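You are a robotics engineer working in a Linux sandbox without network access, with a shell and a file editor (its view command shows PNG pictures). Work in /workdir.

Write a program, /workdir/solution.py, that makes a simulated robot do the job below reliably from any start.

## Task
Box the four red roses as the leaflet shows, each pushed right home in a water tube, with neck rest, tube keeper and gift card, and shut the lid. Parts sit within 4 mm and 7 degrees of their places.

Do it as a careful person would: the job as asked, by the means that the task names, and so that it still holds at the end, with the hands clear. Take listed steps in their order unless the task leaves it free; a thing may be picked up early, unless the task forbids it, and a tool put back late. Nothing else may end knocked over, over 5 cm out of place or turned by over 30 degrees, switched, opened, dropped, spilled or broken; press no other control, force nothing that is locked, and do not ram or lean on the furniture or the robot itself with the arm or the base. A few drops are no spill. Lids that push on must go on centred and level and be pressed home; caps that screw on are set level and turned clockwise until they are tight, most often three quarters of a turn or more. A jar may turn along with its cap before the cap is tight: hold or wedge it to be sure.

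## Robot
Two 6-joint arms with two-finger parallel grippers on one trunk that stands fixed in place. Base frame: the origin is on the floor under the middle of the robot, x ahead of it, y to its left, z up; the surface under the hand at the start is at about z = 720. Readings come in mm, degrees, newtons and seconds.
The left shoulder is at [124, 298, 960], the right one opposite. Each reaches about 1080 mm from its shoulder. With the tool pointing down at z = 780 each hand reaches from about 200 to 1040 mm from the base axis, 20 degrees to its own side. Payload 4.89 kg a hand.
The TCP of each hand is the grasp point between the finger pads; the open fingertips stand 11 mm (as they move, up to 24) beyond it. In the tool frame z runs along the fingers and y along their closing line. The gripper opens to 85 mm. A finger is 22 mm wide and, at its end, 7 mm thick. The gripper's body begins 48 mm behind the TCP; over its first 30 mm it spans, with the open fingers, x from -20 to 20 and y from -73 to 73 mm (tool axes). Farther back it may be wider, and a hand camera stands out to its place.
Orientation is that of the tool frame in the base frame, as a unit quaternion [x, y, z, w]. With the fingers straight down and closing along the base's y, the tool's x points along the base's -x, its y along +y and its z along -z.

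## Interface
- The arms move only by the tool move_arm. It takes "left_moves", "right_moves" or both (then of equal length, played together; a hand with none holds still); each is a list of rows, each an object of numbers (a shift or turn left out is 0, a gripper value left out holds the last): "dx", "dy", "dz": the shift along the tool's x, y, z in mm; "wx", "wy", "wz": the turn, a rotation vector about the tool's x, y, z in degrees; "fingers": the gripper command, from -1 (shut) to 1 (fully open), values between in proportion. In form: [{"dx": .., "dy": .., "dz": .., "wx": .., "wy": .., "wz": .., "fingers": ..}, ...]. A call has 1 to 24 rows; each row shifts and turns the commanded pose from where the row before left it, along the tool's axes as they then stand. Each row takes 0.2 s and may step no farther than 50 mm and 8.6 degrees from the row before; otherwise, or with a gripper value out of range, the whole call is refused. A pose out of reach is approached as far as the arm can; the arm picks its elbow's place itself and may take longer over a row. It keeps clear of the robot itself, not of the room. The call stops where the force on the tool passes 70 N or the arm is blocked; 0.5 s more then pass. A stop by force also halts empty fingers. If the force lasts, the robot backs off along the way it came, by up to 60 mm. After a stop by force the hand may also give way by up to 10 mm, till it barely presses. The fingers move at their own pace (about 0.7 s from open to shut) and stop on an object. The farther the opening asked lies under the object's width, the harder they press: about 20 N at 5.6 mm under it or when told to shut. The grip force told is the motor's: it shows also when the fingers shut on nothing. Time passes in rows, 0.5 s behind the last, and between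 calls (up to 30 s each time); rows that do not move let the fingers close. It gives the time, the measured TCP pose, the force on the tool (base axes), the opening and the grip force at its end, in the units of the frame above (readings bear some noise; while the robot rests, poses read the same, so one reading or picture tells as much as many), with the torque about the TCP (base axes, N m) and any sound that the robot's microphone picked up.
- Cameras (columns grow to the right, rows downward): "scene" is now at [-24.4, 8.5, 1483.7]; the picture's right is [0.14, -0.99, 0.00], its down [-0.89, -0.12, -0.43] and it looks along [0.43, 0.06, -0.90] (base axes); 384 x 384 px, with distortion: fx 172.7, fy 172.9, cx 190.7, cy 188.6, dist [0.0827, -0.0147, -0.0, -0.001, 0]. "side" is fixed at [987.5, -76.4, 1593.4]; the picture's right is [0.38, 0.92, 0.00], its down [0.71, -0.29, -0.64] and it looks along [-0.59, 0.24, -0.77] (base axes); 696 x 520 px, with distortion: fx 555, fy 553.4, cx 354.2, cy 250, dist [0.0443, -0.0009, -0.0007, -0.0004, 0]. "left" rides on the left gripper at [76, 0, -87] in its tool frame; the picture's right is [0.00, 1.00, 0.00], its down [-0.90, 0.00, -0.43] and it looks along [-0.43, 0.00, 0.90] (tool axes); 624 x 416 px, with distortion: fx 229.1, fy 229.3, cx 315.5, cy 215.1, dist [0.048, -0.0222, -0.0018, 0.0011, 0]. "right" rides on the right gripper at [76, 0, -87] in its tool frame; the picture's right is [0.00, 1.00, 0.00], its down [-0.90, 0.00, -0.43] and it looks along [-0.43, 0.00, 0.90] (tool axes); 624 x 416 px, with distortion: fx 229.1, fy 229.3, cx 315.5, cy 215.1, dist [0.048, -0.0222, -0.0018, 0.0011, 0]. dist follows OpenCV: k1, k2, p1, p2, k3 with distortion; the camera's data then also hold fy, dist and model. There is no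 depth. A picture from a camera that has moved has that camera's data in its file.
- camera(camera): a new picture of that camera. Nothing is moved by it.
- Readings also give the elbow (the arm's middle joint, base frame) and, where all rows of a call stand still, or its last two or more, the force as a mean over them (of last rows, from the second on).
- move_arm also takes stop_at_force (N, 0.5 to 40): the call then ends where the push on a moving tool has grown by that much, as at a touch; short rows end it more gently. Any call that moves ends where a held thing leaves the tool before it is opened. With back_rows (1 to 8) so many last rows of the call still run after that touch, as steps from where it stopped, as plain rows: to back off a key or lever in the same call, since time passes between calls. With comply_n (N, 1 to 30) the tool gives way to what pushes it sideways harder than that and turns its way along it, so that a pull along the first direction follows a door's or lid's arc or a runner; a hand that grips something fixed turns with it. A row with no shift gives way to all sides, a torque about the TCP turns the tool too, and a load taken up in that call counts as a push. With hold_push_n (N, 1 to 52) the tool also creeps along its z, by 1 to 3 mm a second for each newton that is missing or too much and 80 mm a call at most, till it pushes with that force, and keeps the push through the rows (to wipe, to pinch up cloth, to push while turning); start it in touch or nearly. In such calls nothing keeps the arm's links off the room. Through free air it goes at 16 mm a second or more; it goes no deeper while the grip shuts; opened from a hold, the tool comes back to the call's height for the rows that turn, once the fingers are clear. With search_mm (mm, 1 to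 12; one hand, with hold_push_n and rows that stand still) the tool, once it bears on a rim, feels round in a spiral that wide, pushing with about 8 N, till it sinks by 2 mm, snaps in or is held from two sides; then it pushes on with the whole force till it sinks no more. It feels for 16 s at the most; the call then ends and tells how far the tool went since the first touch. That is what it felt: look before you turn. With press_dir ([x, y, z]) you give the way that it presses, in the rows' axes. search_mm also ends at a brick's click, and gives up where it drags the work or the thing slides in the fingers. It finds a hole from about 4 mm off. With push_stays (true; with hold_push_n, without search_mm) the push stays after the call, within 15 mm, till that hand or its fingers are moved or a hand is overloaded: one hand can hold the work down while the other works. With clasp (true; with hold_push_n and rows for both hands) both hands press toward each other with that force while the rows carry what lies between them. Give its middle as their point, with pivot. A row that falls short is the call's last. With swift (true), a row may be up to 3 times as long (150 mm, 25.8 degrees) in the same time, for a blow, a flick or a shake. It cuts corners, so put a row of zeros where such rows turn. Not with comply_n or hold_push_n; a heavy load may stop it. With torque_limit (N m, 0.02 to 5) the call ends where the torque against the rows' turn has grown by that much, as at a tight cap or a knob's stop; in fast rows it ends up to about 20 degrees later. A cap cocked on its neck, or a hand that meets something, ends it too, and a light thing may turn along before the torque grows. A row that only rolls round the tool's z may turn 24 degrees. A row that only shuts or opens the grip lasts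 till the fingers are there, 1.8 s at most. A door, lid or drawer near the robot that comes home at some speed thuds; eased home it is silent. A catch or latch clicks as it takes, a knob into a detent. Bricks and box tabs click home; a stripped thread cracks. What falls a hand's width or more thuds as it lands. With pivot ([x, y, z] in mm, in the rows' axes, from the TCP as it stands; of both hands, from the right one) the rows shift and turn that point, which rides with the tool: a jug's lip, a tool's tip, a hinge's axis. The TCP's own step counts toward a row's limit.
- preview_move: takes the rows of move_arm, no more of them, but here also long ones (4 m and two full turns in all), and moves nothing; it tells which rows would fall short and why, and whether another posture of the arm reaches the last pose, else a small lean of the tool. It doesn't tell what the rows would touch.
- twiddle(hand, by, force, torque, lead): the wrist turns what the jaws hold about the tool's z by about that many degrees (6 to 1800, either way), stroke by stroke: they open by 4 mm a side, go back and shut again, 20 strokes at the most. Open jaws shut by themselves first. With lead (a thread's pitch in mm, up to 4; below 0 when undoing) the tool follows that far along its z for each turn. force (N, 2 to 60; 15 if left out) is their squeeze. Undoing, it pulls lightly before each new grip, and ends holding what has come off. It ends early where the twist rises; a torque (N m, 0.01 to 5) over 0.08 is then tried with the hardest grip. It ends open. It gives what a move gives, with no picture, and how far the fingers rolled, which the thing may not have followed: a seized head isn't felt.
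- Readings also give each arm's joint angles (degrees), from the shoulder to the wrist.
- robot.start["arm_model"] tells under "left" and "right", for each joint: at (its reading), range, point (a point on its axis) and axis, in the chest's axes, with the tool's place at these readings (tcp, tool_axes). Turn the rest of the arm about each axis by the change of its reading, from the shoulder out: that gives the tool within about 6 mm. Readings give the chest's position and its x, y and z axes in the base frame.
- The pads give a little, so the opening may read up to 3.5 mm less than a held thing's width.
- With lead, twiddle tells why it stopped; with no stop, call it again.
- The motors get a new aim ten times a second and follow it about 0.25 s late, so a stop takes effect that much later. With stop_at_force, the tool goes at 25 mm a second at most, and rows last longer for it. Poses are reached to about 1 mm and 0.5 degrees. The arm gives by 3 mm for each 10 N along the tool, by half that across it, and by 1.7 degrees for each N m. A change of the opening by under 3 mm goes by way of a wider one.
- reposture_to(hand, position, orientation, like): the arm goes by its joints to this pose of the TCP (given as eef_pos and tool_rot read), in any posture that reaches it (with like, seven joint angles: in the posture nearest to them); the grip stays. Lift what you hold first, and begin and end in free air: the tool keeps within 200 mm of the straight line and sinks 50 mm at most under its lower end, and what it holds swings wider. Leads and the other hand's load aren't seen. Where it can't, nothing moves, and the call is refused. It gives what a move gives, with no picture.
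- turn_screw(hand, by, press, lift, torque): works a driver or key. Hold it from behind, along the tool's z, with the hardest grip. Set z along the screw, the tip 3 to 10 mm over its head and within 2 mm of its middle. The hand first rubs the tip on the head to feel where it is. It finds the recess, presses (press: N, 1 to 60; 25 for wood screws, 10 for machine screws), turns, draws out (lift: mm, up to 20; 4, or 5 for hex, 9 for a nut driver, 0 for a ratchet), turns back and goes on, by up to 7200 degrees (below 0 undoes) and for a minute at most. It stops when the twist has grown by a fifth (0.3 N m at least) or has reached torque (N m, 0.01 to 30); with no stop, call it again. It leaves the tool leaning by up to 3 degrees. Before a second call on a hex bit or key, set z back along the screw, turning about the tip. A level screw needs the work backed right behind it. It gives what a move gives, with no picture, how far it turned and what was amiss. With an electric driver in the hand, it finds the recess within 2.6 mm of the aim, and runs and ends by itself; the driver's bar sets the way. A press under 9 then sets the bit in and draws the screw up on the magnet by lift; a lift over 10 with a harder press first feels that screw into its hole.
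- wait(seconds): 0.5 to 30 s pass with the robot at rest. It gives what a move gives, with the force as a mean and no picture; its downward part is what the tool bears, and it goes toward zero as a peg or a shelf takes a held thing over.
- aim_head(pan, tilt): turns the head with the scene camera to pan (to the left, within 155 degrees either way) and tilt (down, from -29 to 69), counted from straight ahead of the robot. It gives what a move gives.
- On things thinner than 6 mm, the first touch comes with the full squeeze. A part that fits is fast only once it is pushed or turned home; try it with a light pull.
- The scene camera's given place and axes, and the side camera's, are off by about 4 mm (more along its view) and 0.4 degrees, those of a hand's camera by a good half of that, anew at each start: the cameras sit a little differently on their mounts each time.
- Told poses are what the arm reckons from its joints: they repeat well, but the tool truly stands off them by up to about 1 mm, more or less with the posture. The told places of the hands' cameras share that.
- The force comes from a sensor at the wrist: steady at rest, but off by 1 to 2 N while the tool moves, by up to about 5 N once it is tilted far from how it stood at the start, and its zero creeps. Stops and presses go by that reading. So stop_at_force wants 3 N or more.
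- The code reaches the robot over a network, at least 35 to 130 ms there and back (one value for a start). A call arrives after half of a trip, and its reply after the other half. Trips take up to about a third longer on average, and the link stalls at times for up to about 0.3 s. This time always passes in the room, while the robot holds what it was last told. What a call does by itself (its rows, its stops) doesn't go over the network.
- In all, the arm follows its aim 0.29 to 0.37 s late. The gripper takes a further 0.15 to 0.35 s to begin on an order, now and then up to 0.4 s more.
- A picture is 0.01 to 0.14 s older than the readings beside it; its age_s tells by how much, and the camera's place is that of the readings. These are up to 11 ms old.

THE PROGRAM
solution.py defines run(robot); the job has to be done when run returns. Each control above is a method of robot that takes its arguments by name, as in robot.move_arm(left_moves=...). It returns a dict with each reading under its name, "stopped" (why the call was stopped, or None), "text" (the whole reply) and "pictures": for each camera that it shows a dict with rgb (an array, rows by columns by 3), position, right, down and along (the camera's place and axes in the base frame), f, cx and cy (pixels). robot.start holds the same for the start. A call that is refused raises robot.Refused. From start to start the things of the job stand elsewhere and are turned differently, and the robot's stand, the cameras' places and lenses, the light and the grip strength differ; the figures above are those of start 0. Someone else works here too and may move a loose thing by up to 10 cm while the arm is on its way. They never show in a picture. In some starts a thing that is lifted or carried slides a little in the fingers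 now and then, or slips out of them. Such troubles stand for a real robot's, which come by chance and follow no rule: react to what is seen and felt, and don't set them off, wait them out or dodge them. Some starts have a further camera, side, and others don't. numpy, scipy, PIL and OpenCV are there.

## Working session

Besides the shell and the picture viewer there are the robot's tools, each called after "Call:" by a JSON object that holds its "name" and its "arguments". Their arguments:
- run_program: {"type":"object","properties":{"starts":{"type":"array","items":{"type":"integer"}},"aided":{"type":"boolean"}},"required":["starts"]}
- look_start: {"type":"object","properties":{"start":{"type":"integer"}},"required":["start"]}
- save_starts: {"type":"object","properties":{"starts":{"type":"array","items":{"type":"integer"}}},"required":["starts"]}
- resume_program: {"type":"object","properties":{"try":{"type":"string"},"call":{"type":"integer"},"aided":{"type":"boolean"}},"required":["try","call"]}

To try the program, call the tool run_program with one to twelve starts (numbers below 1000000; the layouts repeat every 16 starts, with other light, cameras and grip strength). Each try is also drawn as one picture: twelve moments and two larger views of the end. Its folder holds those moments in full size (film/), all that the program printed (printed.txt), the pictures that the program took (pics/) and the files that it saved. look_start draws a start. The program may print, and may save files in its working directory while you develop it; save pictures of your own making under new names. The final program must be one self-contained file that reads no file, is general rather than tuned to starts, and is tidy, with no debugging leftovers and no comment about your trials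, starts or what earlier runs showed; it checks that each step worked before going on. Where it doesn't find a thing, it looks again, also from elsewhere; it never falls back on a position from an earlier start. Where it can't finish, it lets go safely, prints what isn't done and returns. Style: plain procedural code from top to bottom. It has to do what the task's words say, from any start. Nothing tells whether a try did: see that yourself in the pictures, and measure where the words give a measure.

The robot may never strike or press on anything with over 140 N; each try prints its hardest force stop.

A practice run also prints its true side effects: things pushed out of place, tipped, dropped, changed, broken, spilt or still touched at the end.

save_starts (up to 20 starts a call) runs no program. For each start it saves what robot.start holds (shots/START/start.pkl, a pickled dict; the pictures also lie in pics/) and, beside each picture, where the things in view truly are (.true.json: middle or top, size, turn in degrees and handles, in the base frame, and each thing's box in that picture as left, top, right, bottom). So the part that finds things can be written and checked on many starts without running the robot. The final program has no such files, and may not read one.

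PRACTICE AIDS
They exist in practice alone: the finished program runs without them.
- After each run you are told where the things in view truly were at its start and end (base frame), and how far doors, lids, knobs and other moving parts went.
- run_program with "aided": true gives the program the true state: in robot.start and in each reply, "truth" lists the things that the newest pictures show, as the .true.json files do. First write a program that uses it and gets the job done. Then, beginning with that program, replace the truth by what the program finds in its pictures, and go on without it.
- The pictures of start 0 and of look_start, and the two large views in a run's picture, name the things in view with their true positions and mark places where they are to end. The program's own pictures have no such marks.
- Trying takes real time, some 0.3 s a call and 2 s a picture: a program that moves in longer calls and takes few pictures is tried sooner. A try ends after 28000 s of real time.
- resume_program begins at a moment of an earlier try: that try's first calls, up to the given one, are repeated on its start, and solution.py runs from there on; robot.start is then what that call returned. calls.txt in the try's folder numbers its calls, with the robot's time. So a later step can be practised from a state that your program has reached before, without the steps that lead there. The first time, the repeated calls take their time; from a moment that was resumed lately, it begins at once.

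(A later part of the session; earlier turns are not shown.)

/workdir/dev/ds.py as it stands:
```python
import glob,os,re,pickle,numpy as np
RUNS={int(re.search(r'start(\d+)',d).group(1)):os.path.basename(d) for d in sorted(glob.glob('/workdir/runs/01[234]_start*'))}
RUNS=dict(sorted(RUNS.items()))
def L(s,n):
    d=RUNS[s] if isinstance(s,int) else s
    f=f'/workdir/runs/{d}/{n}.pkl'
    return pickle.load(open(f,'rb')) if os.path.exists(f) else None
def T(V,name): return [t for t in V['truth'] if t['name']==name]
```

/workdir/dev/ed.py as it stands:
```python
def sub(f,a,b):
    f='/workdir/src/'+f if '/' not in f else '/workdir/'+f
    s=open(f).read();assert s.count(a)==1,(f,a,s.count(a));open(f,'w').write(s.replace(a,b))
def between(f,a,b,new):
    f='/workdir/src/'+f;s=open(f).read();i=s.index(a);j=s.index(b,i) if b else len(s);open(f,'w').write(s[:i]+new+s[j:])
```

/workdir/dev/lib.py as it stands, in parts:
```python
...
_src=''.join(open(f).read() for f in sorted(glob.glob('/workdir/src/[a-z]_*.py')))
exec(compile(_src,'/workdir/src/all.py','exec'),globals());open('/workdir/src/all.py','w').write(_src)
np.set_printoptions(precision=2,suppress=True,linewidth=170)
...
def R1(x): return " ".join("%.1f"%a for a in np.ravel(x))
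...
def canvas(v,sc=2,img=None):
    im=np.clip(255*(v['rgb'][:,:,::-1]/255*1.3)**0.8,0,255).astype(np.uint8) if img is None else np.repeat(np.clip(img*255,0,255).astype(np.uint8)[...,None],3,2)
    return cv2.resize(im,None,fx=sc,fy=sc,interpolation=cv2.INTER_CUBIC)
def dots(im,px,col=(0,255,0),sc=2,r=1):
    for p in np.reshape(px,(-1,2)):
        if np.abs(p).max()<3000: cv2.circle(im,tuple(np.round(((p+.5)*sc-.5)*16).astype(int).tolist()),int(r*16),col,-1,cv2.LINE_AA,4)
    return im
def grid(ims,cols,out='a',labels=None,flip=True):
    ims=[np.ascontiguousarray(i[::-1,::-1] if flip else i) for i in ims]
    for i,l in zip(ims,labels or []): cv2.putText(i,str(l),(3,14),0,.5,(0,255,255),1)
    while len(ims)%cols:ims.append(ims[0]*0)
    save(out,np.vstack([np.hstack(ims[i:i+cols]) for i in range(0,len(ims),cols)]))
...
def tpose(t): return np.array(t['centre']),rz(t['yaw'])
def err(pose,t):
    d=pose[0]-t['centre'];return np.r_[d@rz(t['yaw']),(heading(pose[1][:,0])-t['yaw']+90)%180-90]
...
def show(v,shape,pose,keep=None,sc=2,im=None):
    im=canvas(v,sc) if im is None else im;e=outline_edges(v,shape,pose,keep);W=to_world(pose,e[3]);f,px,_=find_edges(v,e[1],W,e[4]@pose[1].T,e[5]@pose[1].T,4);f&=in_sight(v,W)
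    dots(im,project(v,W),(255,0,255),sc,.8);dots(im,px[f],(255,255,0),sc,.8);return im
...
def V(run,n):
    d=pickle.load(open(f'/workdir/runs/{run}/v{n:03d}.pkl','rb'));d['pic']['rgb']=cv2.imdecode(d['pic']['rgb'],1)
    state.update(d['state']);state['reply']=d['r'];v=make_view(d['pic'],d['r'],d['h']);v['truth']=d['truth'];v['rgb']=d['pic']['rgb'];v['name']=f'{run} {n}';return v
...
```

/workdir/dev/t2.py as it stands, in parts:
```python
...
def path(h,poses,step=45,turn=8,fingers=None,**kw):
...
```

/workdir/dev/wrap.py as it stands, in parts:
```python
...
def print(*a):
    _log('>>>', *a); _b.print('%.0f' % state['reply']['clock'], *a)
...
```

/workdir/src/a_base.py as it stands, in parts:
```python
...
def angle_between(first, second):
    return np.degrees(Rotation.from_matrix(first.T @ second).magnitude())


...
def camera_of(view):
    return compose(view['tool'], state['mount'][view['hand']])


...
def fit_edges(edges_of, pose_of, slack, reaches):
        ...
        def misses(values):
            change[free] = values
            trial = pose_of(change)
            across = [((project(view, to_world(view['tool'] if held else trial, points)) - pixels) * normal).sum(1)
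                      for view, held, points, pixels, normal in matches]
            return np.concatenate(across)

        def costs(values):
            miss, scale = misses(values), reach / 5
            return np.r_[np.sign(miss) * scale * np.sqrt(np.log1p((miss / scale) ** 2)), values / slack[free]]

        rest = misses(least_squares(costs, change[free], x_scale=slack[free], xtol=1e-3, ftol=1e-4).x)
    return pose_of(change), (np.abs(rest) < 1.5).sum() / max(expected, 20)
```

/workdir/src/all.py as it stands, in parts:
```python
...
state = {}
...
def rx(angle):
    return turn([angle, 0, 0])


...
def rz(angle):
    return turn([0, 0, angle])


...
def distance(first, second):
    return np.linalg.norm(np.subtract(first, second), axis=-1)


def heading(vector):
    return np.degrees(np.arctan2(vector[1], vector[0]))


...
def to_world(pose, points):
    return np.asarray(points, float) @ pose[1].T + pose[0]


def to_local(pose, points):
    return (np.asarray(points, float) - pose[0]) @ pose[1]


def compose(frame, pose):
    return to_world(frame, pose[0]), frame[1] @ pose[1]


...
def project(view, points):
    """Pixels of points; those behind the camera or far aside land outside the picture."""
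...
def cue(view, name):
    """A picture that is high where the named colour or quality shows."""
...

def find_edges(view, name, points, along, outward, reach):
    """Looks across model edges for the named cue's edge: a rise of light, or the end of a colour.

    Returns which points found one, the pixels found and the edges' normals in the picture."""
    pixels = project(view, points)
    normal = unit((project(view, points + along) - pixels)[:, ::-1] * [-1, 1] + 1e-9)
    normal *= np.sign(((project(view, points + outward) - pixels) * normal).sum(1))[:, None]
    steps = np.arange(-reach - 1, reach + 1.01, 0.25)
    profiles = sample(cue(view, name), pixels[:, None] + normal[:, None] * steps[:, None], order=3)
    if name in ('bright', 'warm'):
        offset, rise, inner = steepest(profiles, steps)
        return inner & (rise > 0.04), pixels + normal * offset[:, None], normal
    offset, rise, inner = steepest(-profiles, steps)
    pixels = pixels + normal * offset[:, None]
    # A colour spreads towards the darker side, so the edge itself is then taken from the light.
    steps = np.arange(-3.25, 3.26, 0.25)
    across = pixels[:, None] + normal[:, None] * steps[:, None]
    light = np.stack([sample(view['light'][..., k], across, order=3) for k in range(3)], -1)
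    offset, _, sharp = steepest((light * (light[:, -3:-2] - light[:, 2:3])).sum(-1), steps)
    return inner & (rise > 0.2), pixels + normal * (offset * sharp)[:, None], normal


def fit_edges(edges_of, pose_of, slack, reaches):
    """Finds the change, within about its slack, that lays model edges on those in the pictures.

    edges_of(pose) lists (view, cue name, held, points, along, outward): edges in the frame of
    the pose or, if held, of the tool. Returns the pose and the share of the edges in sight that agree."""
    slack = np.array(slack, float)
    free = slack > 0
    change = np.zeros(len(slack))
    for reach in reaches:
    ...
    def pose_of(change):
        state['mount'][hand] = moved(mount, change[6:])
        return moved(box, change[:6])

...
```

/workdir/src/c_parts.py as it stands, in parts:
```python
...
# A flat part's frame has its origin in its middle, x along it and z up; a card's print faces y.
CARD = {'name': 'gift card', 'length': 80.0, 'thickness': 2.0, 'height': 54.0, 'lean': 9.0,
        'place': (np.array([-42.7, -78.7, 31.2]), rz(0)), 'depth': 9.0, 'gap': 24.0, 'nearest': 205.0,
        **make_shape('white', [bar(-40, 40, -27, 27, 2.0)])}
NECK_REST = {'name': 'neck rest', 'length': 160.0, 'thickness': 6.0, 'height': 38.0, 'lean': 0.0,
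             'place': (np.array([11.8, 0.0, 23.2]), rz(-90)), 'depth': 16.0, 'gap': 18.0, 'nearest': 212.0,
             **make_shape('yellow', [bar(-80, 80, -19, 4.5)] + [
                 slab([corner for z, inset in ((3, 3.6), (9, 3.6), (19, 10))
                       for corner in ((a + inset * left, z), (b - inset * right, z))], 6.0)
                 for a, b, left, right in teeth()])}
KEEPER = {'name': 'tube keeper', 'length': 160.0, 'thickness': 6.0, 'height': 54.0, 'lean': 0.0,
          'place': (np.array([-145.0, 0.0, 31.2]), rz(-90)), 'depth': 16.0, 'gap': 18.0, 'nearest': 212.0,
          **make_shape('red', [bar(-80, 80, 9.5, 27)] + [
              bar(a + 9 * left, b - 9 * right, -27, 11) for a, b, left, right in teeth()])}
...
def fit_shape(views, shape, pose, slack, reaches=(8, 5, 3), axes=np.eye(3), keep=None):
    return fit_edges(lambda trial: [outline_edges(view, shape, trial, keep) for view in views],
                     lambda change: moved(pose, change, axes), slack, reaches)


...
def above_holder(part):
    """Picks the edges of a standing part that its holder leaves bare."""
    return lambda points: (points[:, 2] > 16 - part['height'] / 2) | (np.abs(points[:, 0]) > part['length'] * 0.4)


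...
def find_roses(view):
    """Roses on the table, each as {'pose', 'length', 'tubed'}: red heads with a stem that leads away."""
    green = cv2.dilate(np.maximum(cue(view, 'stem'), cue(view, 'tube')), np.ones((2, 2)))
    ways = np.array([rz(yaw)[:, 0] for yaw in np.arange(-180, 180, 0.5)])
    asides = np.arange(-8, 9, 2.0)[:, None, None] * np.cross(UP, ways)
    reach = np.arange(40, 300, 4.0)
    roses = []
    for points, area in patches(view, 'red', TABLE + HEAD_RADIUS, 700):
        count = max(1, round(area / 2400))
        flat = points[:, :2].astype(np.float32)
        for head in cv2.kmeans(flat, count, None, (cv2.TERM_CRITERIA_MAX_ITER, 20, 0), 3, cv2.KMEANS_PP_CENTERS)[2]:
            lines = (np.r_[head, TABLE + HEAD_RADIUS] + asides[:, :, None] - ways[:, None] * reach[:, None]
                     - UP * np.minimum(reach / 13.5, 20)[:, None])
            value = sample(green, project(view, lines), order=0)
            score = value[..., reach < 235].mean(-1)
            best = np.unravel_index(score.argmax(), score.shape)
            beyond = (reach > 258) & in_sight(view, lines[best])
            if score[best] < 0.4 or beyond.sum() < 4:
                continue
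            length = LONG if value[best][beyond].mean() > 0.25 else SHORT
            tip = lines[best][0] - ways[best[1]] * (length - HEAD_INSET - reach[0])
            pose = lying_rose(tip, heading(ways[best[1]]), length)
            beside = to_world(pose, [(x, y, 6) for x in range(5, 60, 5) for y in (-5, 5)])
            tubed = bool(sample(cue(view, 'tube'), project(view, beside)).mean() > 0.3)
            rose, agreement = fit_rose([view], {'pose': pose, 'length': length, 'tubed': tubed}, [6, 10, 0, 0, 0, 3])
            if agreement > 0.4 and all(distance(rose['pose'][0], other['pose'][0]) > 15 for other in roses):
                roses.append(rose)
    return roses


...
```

```bash
cd /workdir/runs; for s in 0 1 3 4 5 8 10 14 15 22; do echo "$s: $(grep -B1 is_seated 020_start$s/out.txt | grep -E 'is_seated' | sed 's/.*is_seated//; s/@.*//' | tr '\n' '|') $(grep -B2 is_seated 020_start$s/out.txt | grep LOOK | awk '{print $3}' | tr '\n' ' ')"; done; grep -A8 '== neck' 020_start11/out.txt | cut -c1-140; grep -A14 '== rose 1' 020_start6/out.txt | cut -c1-140
```

```text
0:  q=1.00 d 1.4 0.6 -0.1 a 0.2 | q=0.90 d -0.1 0.8 -1.8 a 0.8 | q=0.54 d 0.1 0.5 -2.7 a 1.3 | 9 18 83 
1:  q=1.00 d -0.2 -0.9 -0.5 a 0.3 | q=0.90 d -0.4 0.6 -0.9 a 2.3 | q=0.58 d -1.3 0.1 -2.4 a 1.0 | 8 15 53 
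3:  q=0.98 d -0.2 -0.3 -0.3 a 0.5 | q=0.93 d 0.8 0.2 -2.2 a 0.3 | q=0.41 d -0.9 -0.3 -2.4 a 0.9 | 8 12 55 
4:  q=1.00 d 0.7 -0.7 -0.2 a 0.1 | q=0.89 d -0.5 -0.4 -1.9 a 0.1 | q=0.50 d 0.3 1.0 -2.0 a 0.3 | 8 12 64 
5:  q=1.00 d -0.6 2.2 -1.2 a 0.4 | q=0.89 d -0.5 0.2 -1.5 a 1.6 | q=0.60 d -0.7 0.6 -2.7 a 1.6 | 8 12 56 
8:  q=0.98 d 0.5 -1.3 -0.3 a 0.1 | q=0.92 d -0.1 0.8 -2.1 a 0.5 | q=0.34 d -0.3 1.0 -2.7 a 3.0 | 8 12 61 
10:  q=1.00 d 1.9 -0.4 -0.0 a 0.1 | q=0.88 d 0.4 0.2 -2.2 a 1.1 | q=0.47 d -0.3 -0.1 -2.6 a 1.7 | 9 13 61 
14:  q=1.00 d -0.3 -0.5 0.4 a 0.4 | q=0.91 d 0.7 0.8 -1.9 a 0.7 | q=0.42 d -0.7 1.6 -1.9 a 3.1 | 8 12 54 
15:  q=1.00 d -0.7 -0.4 -0.2 a 0.8 | q=0.91 d -1.1 0.4 -2.6 a 0.2 | q=0.54 d -1.5 0.2 -2.5 a 2.6 | 8 12 54 
22:  q=1.00 d 0.5 -0.2 -0.0 a 0.2 | q=0.89 d -0.6 0.3 -0.9 a 1.0 | q=0.47 d 0.1 0.3 -1.0 a 1.5 | 9 16 60 
  76.0 ===== neck rest
  83.9 LOOK 9 take_part/find_part call 57
  83.9   fit take_part/find_part/find_standing q=0.87 d 2.3 1.8 0.0 a 0.0 @ 338.4 131.8 745.0
  90.6 LOOK 10 take_part/pinch_standing call 61
  90.6   fit take_part/pinch_standing q=0.41 d 0.1 -0.7 0.0 a 0.2 @ 337.7 131.7 745.0
  90.6 >>> neck rest: it has moved.
 100.2 LOOK 11 take_part/find_part call 68
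 100.2   fit take_part/find_part/find_standing q=0.92 d 3.1 1.8 0.0 a 0.0 @ 338.4 131.7 745.0
 106.7 LOOK 12 take_part/pinch_standing call 72
 159.8 ===== rose 1
 167.7 LOOK 16 find_rose call 111
 167.7   fit find_rose/find_roses/fit_rose q=0.97 d -2.9 -1.8 -0.0 a 0.1 @ 164.5 -114.8 722.8
 167.7   fit find_rose/find_roses/fit_rose q=0.35 d 0.0 -1.7 -0.0 a 0.1 @ 95.6 -156.7 723.0
 167.7   fit find_rose/find_roses/fit_rose q=1.00 d -3.2 -3.9 -0.0 a 0.6 @ 165.1 -201.2 722.8
 171.5 LOOK 17 find_rose call 114
 171.5   fit find_rose/find_roses/fit_rose q=0.90 d -5.0 -2.5 -0.0 a 0.7 @ 164.7 -115.3 722.7
 171.5   fit find_rose/find_roses/fit_rose q=1.00 d -5.3 -1.1 -0.0 a 0.0 @ 165.3 -200.8 722.7
 175.8 LOOK 18 find_rose call 117
 175.8   fit find_rose/find_roses/fit_rose q=0.40 d -0.0 -0.5 -0.0 a 0.2 @ 96.0 -157.2 723.0
 175.8   fit find_rose/find_roses/fit_rose q=0.95 d -2.3 0.9 -0.0 a 0.6 @ 165.3 -114.8 722.9
 180.3 LOOK 19 find_rose call 120
 180.3   fit find_rose/find_roses/fit_rose q=0.94 d -0.5 -2.8 0.0 a 0.7 @ 164.7 -114.9 723.0
 180.3   fit find_rose/find_roses/fit_rose q=0.77 d -1.7 -1.3 0.0 a 0.3 @ 165.2 -201.6 722.9
 185.9 LOOK 20 find_rose call 123
```

```bash
cd /workdir/dev && cat > e18.py <<'E'
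from lib import *
ims=[]
v=V('020_start8',61);place=compose(state['box'],KEEPER['place']);pose,q=fit_shape([v],KEEPER,place,[2,2,4,0,4,1],(8,5,3),place[1]);ims.append(show(v,KEEPER,pose)[200:620,330:930])
v=V('020_start8',12);place=compose(state['box'],NECK_REST['place']);pose,q=fit_shape([v],NECK_REST,place,[2,2,4,0,4,1],(8,5,3),place[1]);ims.append(show(v,NECK_REST,pose)[200:620,330:930])
v=V('020_start11',10);t=T(v,'neck rest')[0];ims.append(show(v,NECK_REST,tpose(t),above_holder(NECK_REST))[200:620,330:930])
ims.append(canvas(v,2,cue(v,'yellow'))[200:620,330:930])
v=V('020_start6',16);ims.append(canvas(v,2)[412:832,330:930]);ims.append(canvas(v,2,np.maximum(cue(v,'stem'),cue(v,'tube')))[412:832,330:930])
grid(ims,2)
E
python e18.py
```

```text
(no output)
```

View /workdir/pics/a.png

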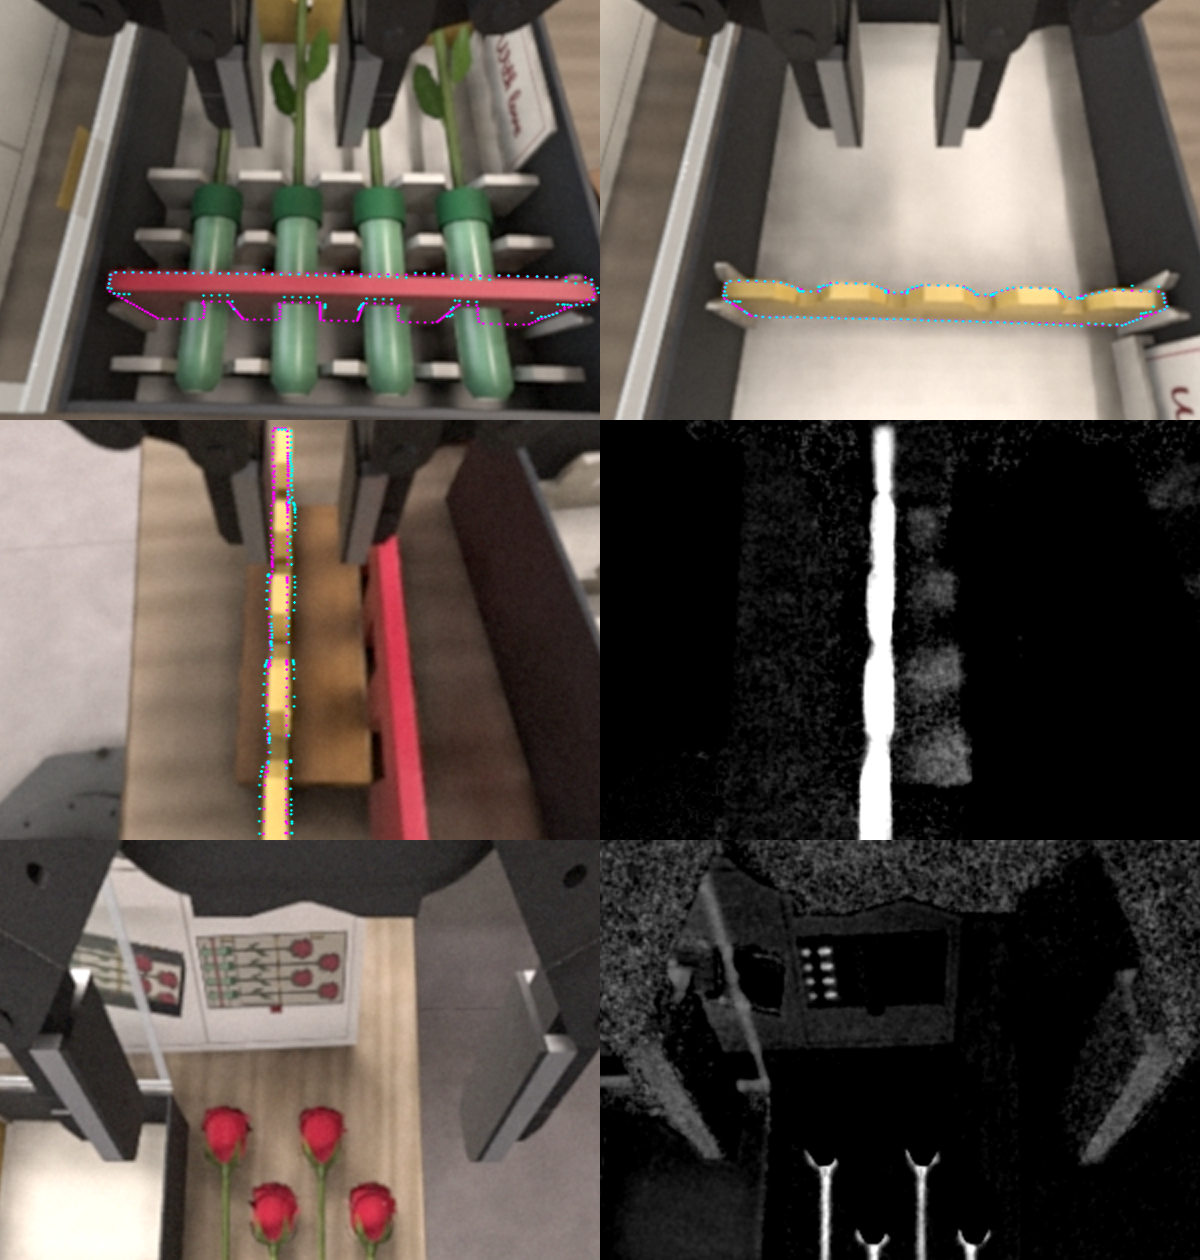

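```bash
cd /workdir/dev && cat > e18.py <<'E'
from lib import *
ims=[]
for r,n in (('020_start6',16),('020_start0',[int(l.split()[2]) for l in open('../runs/020_start0/out.txt') if 'LOOK' in l and 'find_rose' in l][3])):
    v=V(r,n);ims.append(canvas(v,2)[100:520,330:930]);ims.append(canvas(v,2,np.maximum(cue(v,'stem'),cue(v,'tube')))[100:520,330:930])
grid(ims,2)
E
python e18.py; cd ../runs; grep -B12 -A3 'could not be cleared' 020_start3/out.txt 020_start4/out.txt -h | cut -c1-170; tail -3 020_start3/calls.txt | cut -c1-200
```

```text
 410.9    lying_cut_end -1.2
 418.8   touch take_rose left -2.7 0.0 -4.0 
 428.1 LOOK 41 take_rose/measure_rose call 281
 430.5 LOOK 42 take_rose/measure_rose call 284
 430.5   fit take_rose/measure_rose/fit_rose q=0.81 d 0.0 -0.2 0.0 a 0.3 @ 214.9 -172.8 722.9
 430.5   fit take_rose/measure_rose/fit_rose q=0.83 d 0.0 0.1 -0.5 a 1.7 @ 215.0 -172.7 722.4
 430.5   fit take_rose/measure_rose/fit_rose q=0.77 d 0.0 -0.1 -0.0 a 0.0 @ 215.0 -172.8 723.0
 430.5    lying_cut_end -0.8
 437.1   touch take_rose left -2.1 -0.2 -3.2 
 440.0   MOVE FAILED take_rose 310.6 -173.5 776.4 at 310.8 -173.4 776.5 None []
 440.0 >>> rose 4: it slipped out of the fingers.
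 440.9   MOVE FAILED let_go 310.8 -173.4 920.0 at 310.7 -173.4 776.5 stopped in row 1 (right hand): the held thing left the tool; the commanded pose is now the measured o
 440.9 >>> The right hand could not be cleared: the arm could not get there.
 448.3 LOOK 43 find_rose call 297
 448.3   fit find_rose/find_roses/fit_rose q=0.98 d -4.0 -0.2 -0.0 a 0.3 @ 213.9 -173.3 722.7
 454.6 LOOK 44 find_tube call 301
--
 151.7   fit find_tube/find_tubes q=0.98 d -0.0 5.0 6.9 a 0.0 @ 377.9 166.3 738.5
 151.7   fit find_tube/find_tubes q=0.98 d -0.0 5.1 4.8 a 0.0 @ 424.3 170.5 738.5
 159.4 LOOK 16 take_rose/measure_rose call 111
 161.6 LOOK 17 take_rose/measure_rose call 114
 161.6   fit take_rose/measure_rose/fit_rose q=0.80 d 0.0 -0.7 0.0 a 0.2 @ 265.7 -442.9 722.9
 161.6   fit take_rose/measure_rose/fit_rose q=0.81 d 0.0 0.0 -0.4 a 0.8 @ 265.7 -442.8 722.5
 161.6   fit take_rose/measure_rose/fit_rose q=0.80 d 0.0 -0.1 -0.0 a 0.0 @ 265.7 -442.9 723.0
 161.6    lying_cut_end -1.2
 171.3   touch take_rose left -1.8 0.2 -1.8 
 175.3   MOVE FAILED take_rose 360.4 -443.5 777.6 at 359.8 -443.1 777.1 None []
 175.3 >>> rose 1: it slipped out of the fingers.
 176.1   MOVE FAILED let_go 359.8 -443.1 920.0 at 359.6 -443.3 777.0 stopped in row 2 (right hand): the held thing left the tool; the commanded pose is now the measured o
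 176.1 >>> The right hand could not be cleared: the arm could not get there.
 183.2 LOOK 18 find_rose call 131
 183.2   fit find_rose/find_roses/fit_rose q=0.96 d -2.9 2.3 -0.0 a 0.0 @ 265.3 -314.3 722.8
 183.2   fit find_rose/find_roses/fit_rose q=0.95 d -0.7 -0.2 -0.0 a 0.6 @ 262.5 -446.4 722.9
622 773.8 s move_arm
623 774.8 s move_arm
624 775.7 s move_arm
```

View /workdir/pics/a.png

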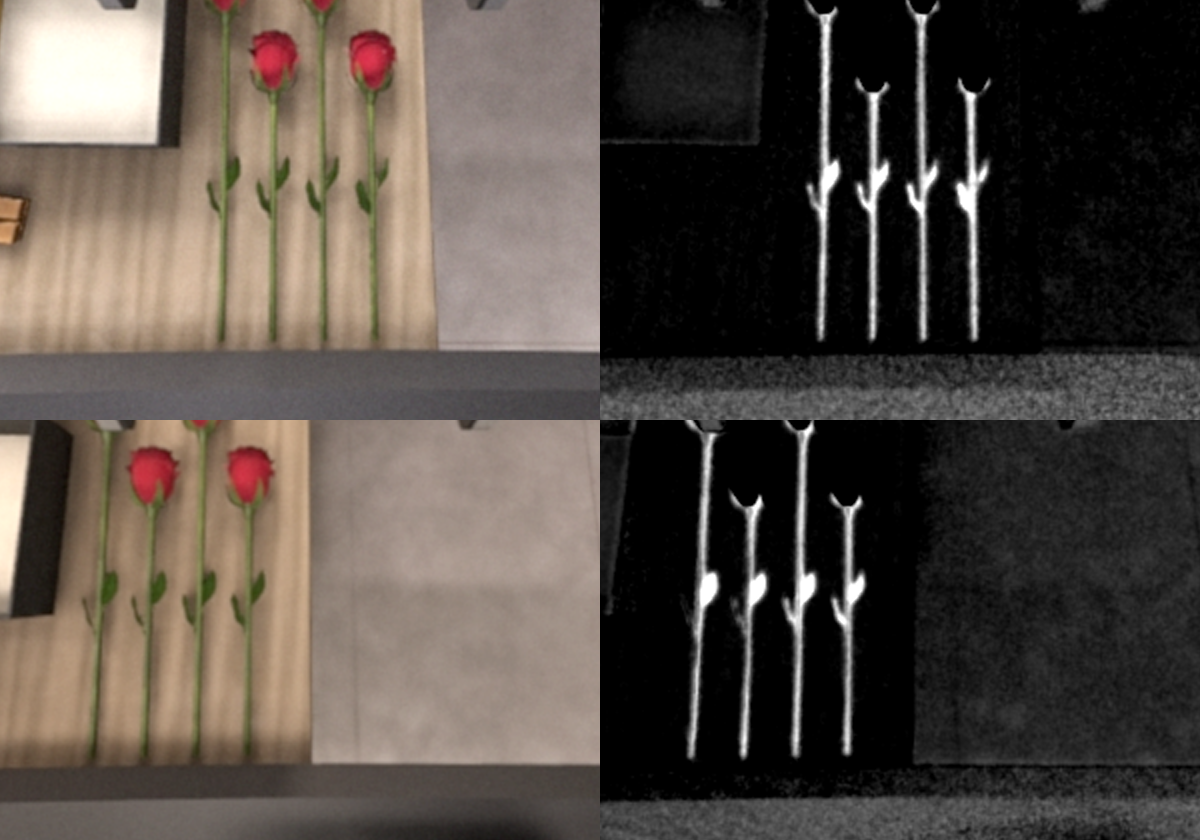

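```bash
cd /workdir/dev && python - <<'E'
from ed import *
sub('c_parts.py',"""    green = cv2.dilate(np.maximum(cue(view, 'stem'), cue(view, 'tube')), np.ones((2, 2)))
""","""    green = cv2.dilate(np.maximum(cue(view, 'stem'), cue(view, 'tube')), np.ones((2, 2)))
    green = green - cv2.medianBlur((green * 255).astype(np.uint8), 31) / 255
""")
sub('c_parts.py',"if score[best] < 0.4 or","if score[best] < 0.3 or")
E
cat >> lib.py <<'E'
def LOOKS(run,key): return [int(l.split()[2]) for l in open(f'/workdir/runs/{run}/out.txt') if ' LOOK ' in l and key in l]
def RS(pat): return sorted((os.path.basename(d) for d in glob.glob('/workdir/runs/'+pat)),key=lambda d:(d[:3],int(d.split('start')[1])))
E
cat > e19.py <<'E'
from lib import *
import lib
src=open('/workdir/src/all.py').read()
i=src.index('def find_edges');j=src.index('def fit_edges');fe=src[i:j]
for W in (3.25,4.25,5.25):
  exec(fe.replace('-3.25, 3.26',f'-{W}, {W+.01}'),lib.__dict__)
  res={}
  for r in RS('020_*'):
    for n in LOOKS(r,'pinch_standing')[:4]:
        v=V(r,n);t=min([x for x in v['truth'] if x['name'] in('gift card','neck rest','tube keeper')],key=lambda x:distance(x['centre'][:2],v['tool'][0][:2]-(8,0)))
        part={p['name']:p for p in (CARD,NECK_REST,KEEPER)}[t['name']]
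        pose=(np.array(t['centre']),rz(t['yaw'])@rx(part['lean']))
        seen,q=fit_shape([v],part,pose,[4,4,0,0,0,4],(8,5,3,2),keep=above_holder(part))
        res.setdefault(t['name'],[]).append(np.r_[q,err(seen,t)[[0,1,3]]])
  for k,a in res.items(): a=np.array(a);print(W,k,len(a),'qmin %.2f mean %.2f'%(a[:,0].min(),a[:,0].mean()),a[:,1:].mean(0),a[:,1:].std(0))
E
python e19.py
cat > e20.py <<'E'
from lib import *
for r in RS('020_*'):
    out=[]
    for n in LOOKS(r,'find_rose')[:7]:
        v=V(r,n);ts=[t for t in v['truth'] if 'red rose' in t['name'] and abs(to_local(state['box'],t['centre'])[0])>183]
        ro=find_roses(v);good=sum(any(distance(to_world(x['pose'],(x['length']/2,0,0))[:2],t['centre'][:2])<10 for t in ts) and not x['tubed'] for x in ro)
        out.append(f'{good}/{len(ts)}'+('+%d'%(len(ro)-good) if len(ro)>good else ''))
    print(r,*out)
E
python e20.py
```

```text
3.25 gift card 12 qmin 0.81 mean 0.94 [-1.77 -0.26  0.21] [0.34 0.46 0.31]
3.25 tube keeper 14 qmin 0.61 mean 0.75 [-1.04  0.17 -0.01] [0.75 0.48 0.39]
3.25 neck rest 14 qmin 0.41 mean 0.73 [-0.07  0.16 -0.22] [0.59 0.43 0.4 ]
4.25 gift card 12 qmin 0.81 mean 0.93 [-1.76 -0.26  0.23] [0.34 0.46 0.31]
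4.25 tube keeper 14 qmin 0.53 mean 0.67 [-1.42 -0.12 -0.01] [0.75 0.43 0.44]
4.25 neck rest 14 qmin 0.41 mean 0.71 [-0.37  0.13 -0.21] [0.86 0.43 0.37]
5.25 gift card 12 qmin 0.75 mean 0.92 [-1.82 -0.26  0.24] [0.26 0.46 0.3 ]
5.25 tube keeper 14 qmin 0.50 mean 0.65 [-1.55 -0.15 -0.04] [0.74 0.45 0.41]
5.25 neck rest 14 qmin 0.41 mean 0.70 [-0.38  0.12 -0.2 ] [0.86 0.43 0.36]
020_start0 4/4 4/4 3/4 3/4 4/4 0/4+4 3/3
020_start1 3/4+1 1/3+2 2/2 1/1
020_start3 4/4 3/3 2/2 1/1 1/1
020_start4 4/4 4/4 4/4 3/3 2/2 1/1
020_start5 4/4 3/3 3/3 2/2 1/1
020_start6 4/4 4/4 3/4 4/4 4/4 4/4 4/4
020_start8 4/4 3/3 3/3 3/3 2/2 1/1
020_start10 4/4 4/4 4/4 3/3 2/2 1/1
020_start11
020_start14 4/4 3/3 2/2 2/2 1/1
020_start15 4/4 3/3 3/3 2/2 1/1
020_start22 4/4 3/3 2/2 2/2 1/1
```

```bash
cd /workdir/dev && cat > e18.py <<'E'
from lib import *
ims=[]
for r,k in (('020_start0',5),('020_start1',1),('020_start0',2)):
    v=V(r,LOOKS(r,'find_rose')[k]);ro=find_roses(v);im=canvas(v,1)
    for x in ro: print(r,x['pose'][0],heading(x['pose'][1][:,0]),x['length'],x['tubed']);dots(im,project(v,to_world(x['pose'],[(a,0,0) for a in (0,86,200)])),(255,0,255),1,2)
    g=cv2.dilate(np.maximum(cue(v,'stem'),cue(v,'tube')),np.ones((2,2)));g=g-cv2.medianBlur((g*255).astype(np.uint8),31)/255
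    ims+=[im[:300,60:560],canvas(v,1,g)[:300,60:560]]
grid(ims,2)
E
python e18.py
```

```text
020_start0 [ 175.9  -242.79  723.45] 0.13348181883460866 264.0 False
020_start0 [ 175.85 -199.94  723.09] 0.12551234686709434 334.0 False
020_start0 [ 175.77 -157.69  723.35] 0.7427971357186628 264.0 False
020_start0 [ 175.5  -115.14  723.12] 0.6300558565321431 334.0 False
020_start1 [ 175.36 -264.58  723.37] -0.21178042718276702 334.0 False
020_start1 [ 173.44 -351.49  723.26] 0.2647639783306618 334.0 False
020_start1 [ 178.08 -307.57  723.87] 0.041468862594164976 264.0 False
020_start0 [ 166.48 -242.31  722.98] -0.6287535825827143 264.0 False
020_start0 [ 166.35 -115.12  722.83] 0.11579222736984109 334.0 False
020_start0 [ 166.8  -156.65  723.19] -0.26216428837789174 264.0 False
```

View /workdir/pics/a.png

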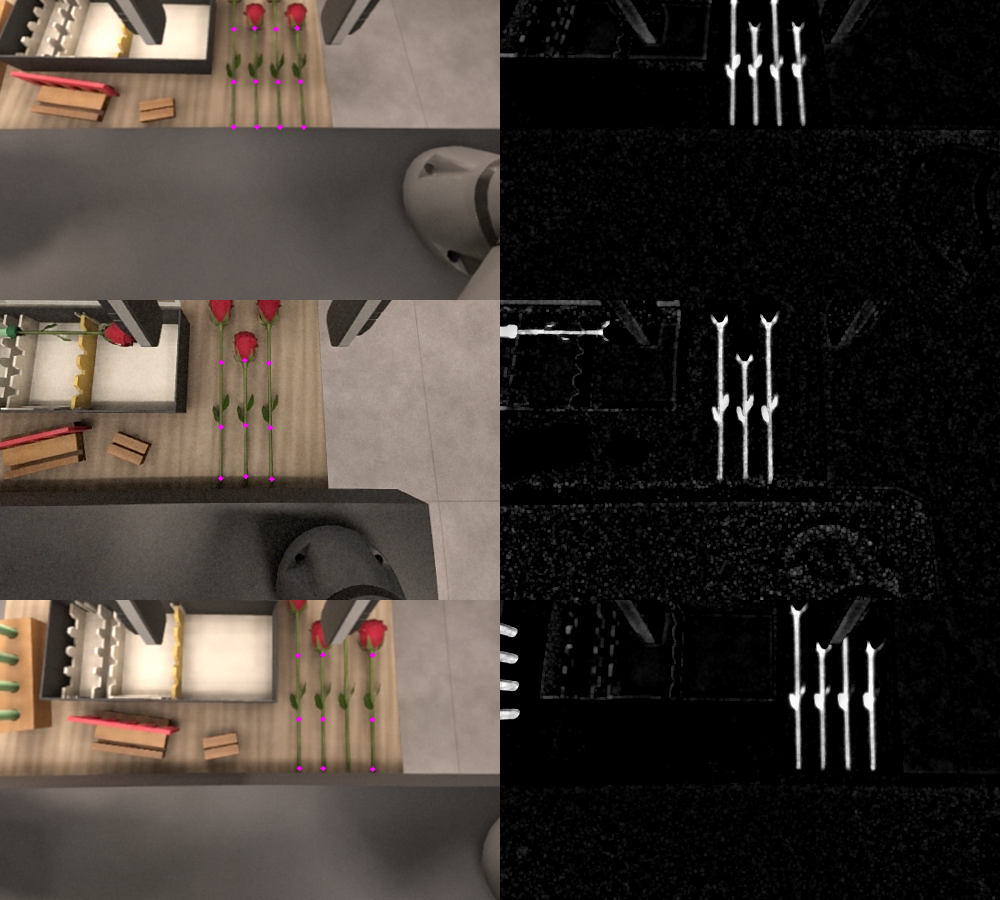

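```bash
cd /workdir/runs && for s in 3 4 5 8 10 14 15 22; do echo "== $s"; grep -B2 -E '>>> .*(slid|slipped)' 020_start$s/out.txt | grep -E 'LOOK|held_cut|FAILED' | cut -c1-90; grep 'fit lay_rose q' 020_start$s/out.txt | sed 's/.*q=//; s/@.*//' | tr '\n' '|'; echo; grep 'touch slot_plate\|touch pocket' 020_start$s/out.txt | cut -c1-60| tr '\n' '|'; echo; done; grep -h -i -B3 'lost' 01[234]_start{4,10,22}/out.txt | cut -c1-150 | head -40
```

```text
== 3
 440.0   MOVE FAILED take_rose 310.6 -173.5 776.4 at 310.8 -173.4 776.5 None []
0.91 d 0.8 0.5 1.4 a 1.0 |0.94 d 1.0 0.7 2.4 a 1.4 |0.94 d 1.3 0.6 2.6 a 1.0 |0.85 d -0.4 0.5 1.0 a 1.6 |
 124.5   touch slot_plate left -0.7 -0.1 -7.6 | 571.3   touch slot_plate left 0.1 -1.1 -4.9 |
== 4
 175.3   MOVE FAILED take_rose 360.4 -443.5 777.6 at 359.8 -443.1 777.1 None []
 222.7 LOOK 24 push_into_tube call 158
 222.7    held_cut_end -3.5
0.88 d 0.7 0.5 2.3 a 0.9 |0.94 d 1.0 0.5 2.7 a 1.4 |0.95 d 1.3 0.6 2.6 a 1.0 |0.96 d 1.0 0.4 3.3 a 1.7 |
  60.4   touch pocket_card left -0.6 0.5 -3.8 |  67.5   touch pocket_card left -0.5 -0.3 -3.4 | 126.7   touch slot_plate left -0.2 -0.6 -4.8 | 629.0   touch slot_plate left 0.1 0.3 -11.4 | 630.1   touch slot_plate left 0.1 0.1 -11.4 |
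== 5
 245.3 LOOK 26 push_into_tube call 155
 245.3    held_cut_end -4.5
0.83 d -0.2 0.4 1.0 a 1.4 |0.91 d 1.4 0.3 3.2 a 2.0 |0.84 d -0.2 0.5 0.8 a 1.3 |0.94 d 1.2 0.4 2.6 a 1.4 |
 111.9   touch slot_plate left -0.3 -0.3 -4.5 | 572.4   touch slot_plate left -0.5 -0.0 -4.8 |
== 8
 279.6 LOOK 26 push_into_tube call 183
 279.6    held_cut_end -5.5
 344.1 LOOK 32 push_into_tube call 225
 344.1    held_cut_end -7.0
0.88 d 0.7 0.7 2.0 a 0.9 |0.84 d 5.8 0.9 6.4 a 3.6 |0.82 d 1.0 0.8 2.0 a 1.3 |0.86 d 1.2 0.5 3.0 a 1.0 |
  68.4   touch pocket_card left -0.2 -0.1 -4.0 |  71.5   touch pocket_card left -0.8 0.6 -3.9 | 134.8   touch slot_plate left 0.3 0.2 -4.8 | 686.4   touch slot_plate left 0.3 -0.3 -5.2 |
== 10
 193.6 LOOK 19 push_into_tube call 131
 193.6    held_cut_end -9.2
 257.3 LOOK 25 push_into_tube call 172
 257.3    held_cut_end -3.2
0.83 d 0.5 0.9 2.7 a 1.3 |0.88 d 1.4 0.6 3.5 a 2.1 |0.87 d 1.0 0.6 2.7 a 1.4 |0.92 d 1.1 0.6 3.1 a 1.8 |
  72.8   touch pocket_card left 0.6 0.2 -3.8 | 140.4   touch slot_plate left -0.1 0.3 -4.8 | 650.8   touch slot_plate left -0.1 -0.5 -4.7 |
== 14
 343.4 LOOK 34 push_into_tube call 240
 343.4    held_cut_end -12.0
0.80 d -0.1 0.8 1.4 a 0.6 |0.84 d 1.3 0.7 3.0 a 2.3 |0.81 d 1.3 0.7 2.7 a 1.3 |0.80 d 1.3 0.5 3.4 a 1.7 |
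 128.9   touch slot_plate left -0.0 -0.2 -4.8 | 558.6   touch slot_plate left 0.3 0.2 -4.9 |
== 15
 247.9 LOOK 26 push_into_tube call 163
 247.9    held_cut_end -1.8
0.83 d 0.1 0.7 1.2 a 1.4 |0.92 d 1.4 0.7 3.2 a 1.7 |0.92 d 1.0 0.4 2.5 a 1.2 |0.91 d 0.9 0.4 2.4 a 1.6 |
 114.2   touch slot_plate left -0.7 -0.5 -8.4 | 115.4   touch slot_plate left -0.7 -0.3 -8.4 | 548.2   touch slot_plate left 0.3 0.0 -4.5 |
== 22
 375.4 LOOK 38 push_into_tube call 247
 375.4    held_cut_end -3.5
0.75 d 2.2 0.7 2.8 a 1.0 |0.77 d 4.9 0.4 5.1 a 2.2 |0.82 d 1.9 0.2 2.7 a 1.3 |0.82 d 1.8 0.2 3.3 a 1.4 |
  63.6   touch pocket_card left -0.3 -0.1 -3.7 |  71.1   touch pocket_card left -0.0 -0.4 -3.2 | 160.8   touch slot_plate left -0.6 -0.2 -4.9 |
  STOP card [413. -79. 872.] stopped in row 7 (right hand): the held thing left the tool; the commanded pose is now the measured 
  SLID card 38.7 [-0.6 -0.7 42.7] -> [ 11.4   6.1 138. ] [407.0, -92.0, 734.0] -93.0 62 gap 0.0
  changed card gift card [338.0, -205.0, 838.0] [407.0, -92.0, 734.0] -93.0 62
  LOST [([407.0, -92.0, 734.0], -93.0, 62)]
--
   r2 heard: thud
  STOP r2 [ 361. -357.  916.] stopped in row 4 (right hand): the held thing left the tool; the commanded pose is now the measured 
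  SLID r2 187.7 [-37.5   0.5  -7.2] -> [-109.5   -7.5  147.1] [381.0, -365.0, 734.0] 80.0 85 gap 0.0
  LOST [([381.0, -365.0, 734.0], 80.0, 85), ([569.0, -53.0, 750.0], -3.0, 90)]
--
   r3 heard: thud
  SLID r3 273.6 [-68.    0.7 -23.4] -> [-102.5    8.1  155.6] [374.0, -306.0, 733.0] -84.0 86 gap 0.0
  STOP r3 [ 362. -315.  919.] stopped in row 1 (right hand): the held thing left the tool; the commanded pose is now the measured 
  LOST [([374.0, -305.0, 734.0], -85.0, 87), ([533.0, -87.0, 751.0], 83.0, 91)]
--
  changed neck neck rest [394.0, 115.0, 745.0] [407.0, 118.0, 741.0] -84.0 90
  changed neck tube keeper [429.0, 119.0, 753.0] [433.0, 119.0, 753.0] -84.0 11
  STOP neck [404. 114. 880.] stopped in row 1 (right hand): the held thing left the tool; the commanded pose is now the measured 
  LOST [([407.0, 118.0, 741.0], -84.0, 90)]
  hold r0 [-38.3  -0.   -7.5] -1.0 85 6.0 18.9
  SLID r0 97.8 [-38.3  -0.   -7.5] -> [-49.7  -1.6  20.5] [443.0, -344.0, 734.0] -1.0 85 gap 0.0
  STOP r0 [ 411. -344.  795.] stopped in row 3 (right hand): the held thing left the tool; the commanded pose is now the measured 
  LOST [([447.0, -257.0, 734.0], 0.0, 85), ([443.0, -344.0, 734.0], -1.0, 85)]
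```

```bash
cd /workdir/dev && python - <<'E'
from ed import *
sub('a_base.py',"""        rest = misses(least_squares(costs, change[free], x_scale=slack[free], xtol=1e-3, ftol=1e-4).x)
    return pose_of(change), (np.abs(rest) < 1.5).sum() / max(expected, 20)""","""        rest = misses(least_squares(costs, change[free], x_scale=slack[free], xtol=1e-3, ftol=1e-4).x)
    return pose_of(change), (np.abs(rest) < 2).sum() / max(expected, 20)""")
E
cat > e21.py <<'E'
from lib import *
for r in RS('020_*')+RS('019*'):
    ns=LOOKS(r,'inspect');out=[]
    for n in ns[:3]:
        v=V(r,n);u=to_local(state['box'],camera_of(v)[0])[0]+40
        for part in (CARD,NECK_REST,KEEPER):
            if abs(u-part['place'][0][0])>5: continue
            place=compose(state['box'],part['place']);t=T(v,part['name'])[0]
            keep=lambda p:p[:,2]>part['height']/2-(29 if part is CARD else 16)
            pose,q=fit_shape([v],part,place,[2,2,6,0,4,1],(10,6,3),place[1],keep)
            out.append('%.2f %s a%.1f'%(q,R1(to_local(place,pose[0])),angle_between(pose[1],place[1])))
    n=LOOKS(r,'pinch_standing')[1];v=V(r,n);t=T(v,'neck rest')[0]
    print(r,' | '.join(out),' pinch %.2f'%fit_shape([v],NECK_REST,tpose(t),[4,4,0,0,0,4],(8,5,3,2),keep=above_holder(NECK_REST))[1])
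E
python e21.py
```

```text
020_start0 1.00 1.4 0.6 -0.1 a0.2 | 0.93 -0.2 0.7 -1.7 a0.4 | 0.77 0.2 0.2 -2.1 a0.2  pinch 0.80
020_start1 1.00 -0.2 -0.9 -0.5 a0.3 | 0.95 -0.5 1.0 -2.1 a0.7 | 0.99 -0.8 -0.1 -1.8 a1.1  pinch 0.93
020_start3 0.98 -0.2 -0.3 -0.3 a0.5 | 0.95 0.8 0.2 -2.1 a0.6 | 0.93 -0.5 -0.4 -2.3 a0.2  pinch 0.96
020_start4 1.00 0.7 -0.7 -0.2 a0.1 | 0.92 -0.5 -0.3 -2.0 a0.2 | 0.96 0.4 0.9 -1.8 a0.7  pinch 0.94
020_start5 1.00 -0.6 2.1 -1.3 a0.4 | 0.96 -0.5 0.3 -1.7 a0.7 | 0.99 -0.5 0.4 -2.0 a0.4  pinch 0.96
020_start6 0.98 -0.9 0.2 0.2 a0.4 | 0.97 1.4 0.1 -1.4 a0.5  pinch 0.67
020_start8 0.98 0.5 -1.3 -0.3 a0.1 | 0.95 -0.1 0.9 -2.3 a0.5 | 0.83 0.2 0.3 -2.3 a0.2  pinch 0.90
020_start10 1.00 1.9 -0.4 -0.0 a0.1 | 0.92 0.4 0.2 -2.0 a0.8 | 0.70 0.4 -0.7 -0.7 a0.7  pinch 0.81
020_start11 1.00 -0.6 0.1 -0.2 a0.2  pinch 0.45
020_start14 1.00 -0.3 -0.5 0.4 a0.4 | 0.93 0.7 0.9 -2.0 a0.5 | 0.70 0.7 1.0 -1.8 a1.5  pinch 0.63
020_start15 1.00 -0.7 -0.4 -0.3 a0.8 | 0.91 -1.1 0.4 -2.4 a0.2 | 0.92 -1.2 0.1 -2.0 a0.9  pinch 0.93
020_start22 1.00 0.5 -0.2 -0.0 a0.2 | 0.89 -0.6 0.3 -0.6 a1.2 | 0.72 0.4 -0.6 -0.5 a0.4  pinch 0.71
019_start2 1.00 -0.1 1.2 -0.4 a0.3 | 0.94 0.1 1.3 -2.4 a0.3 | 0.99 -0.4 0.5 -2.2 a0.3  pinch 0.98
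```

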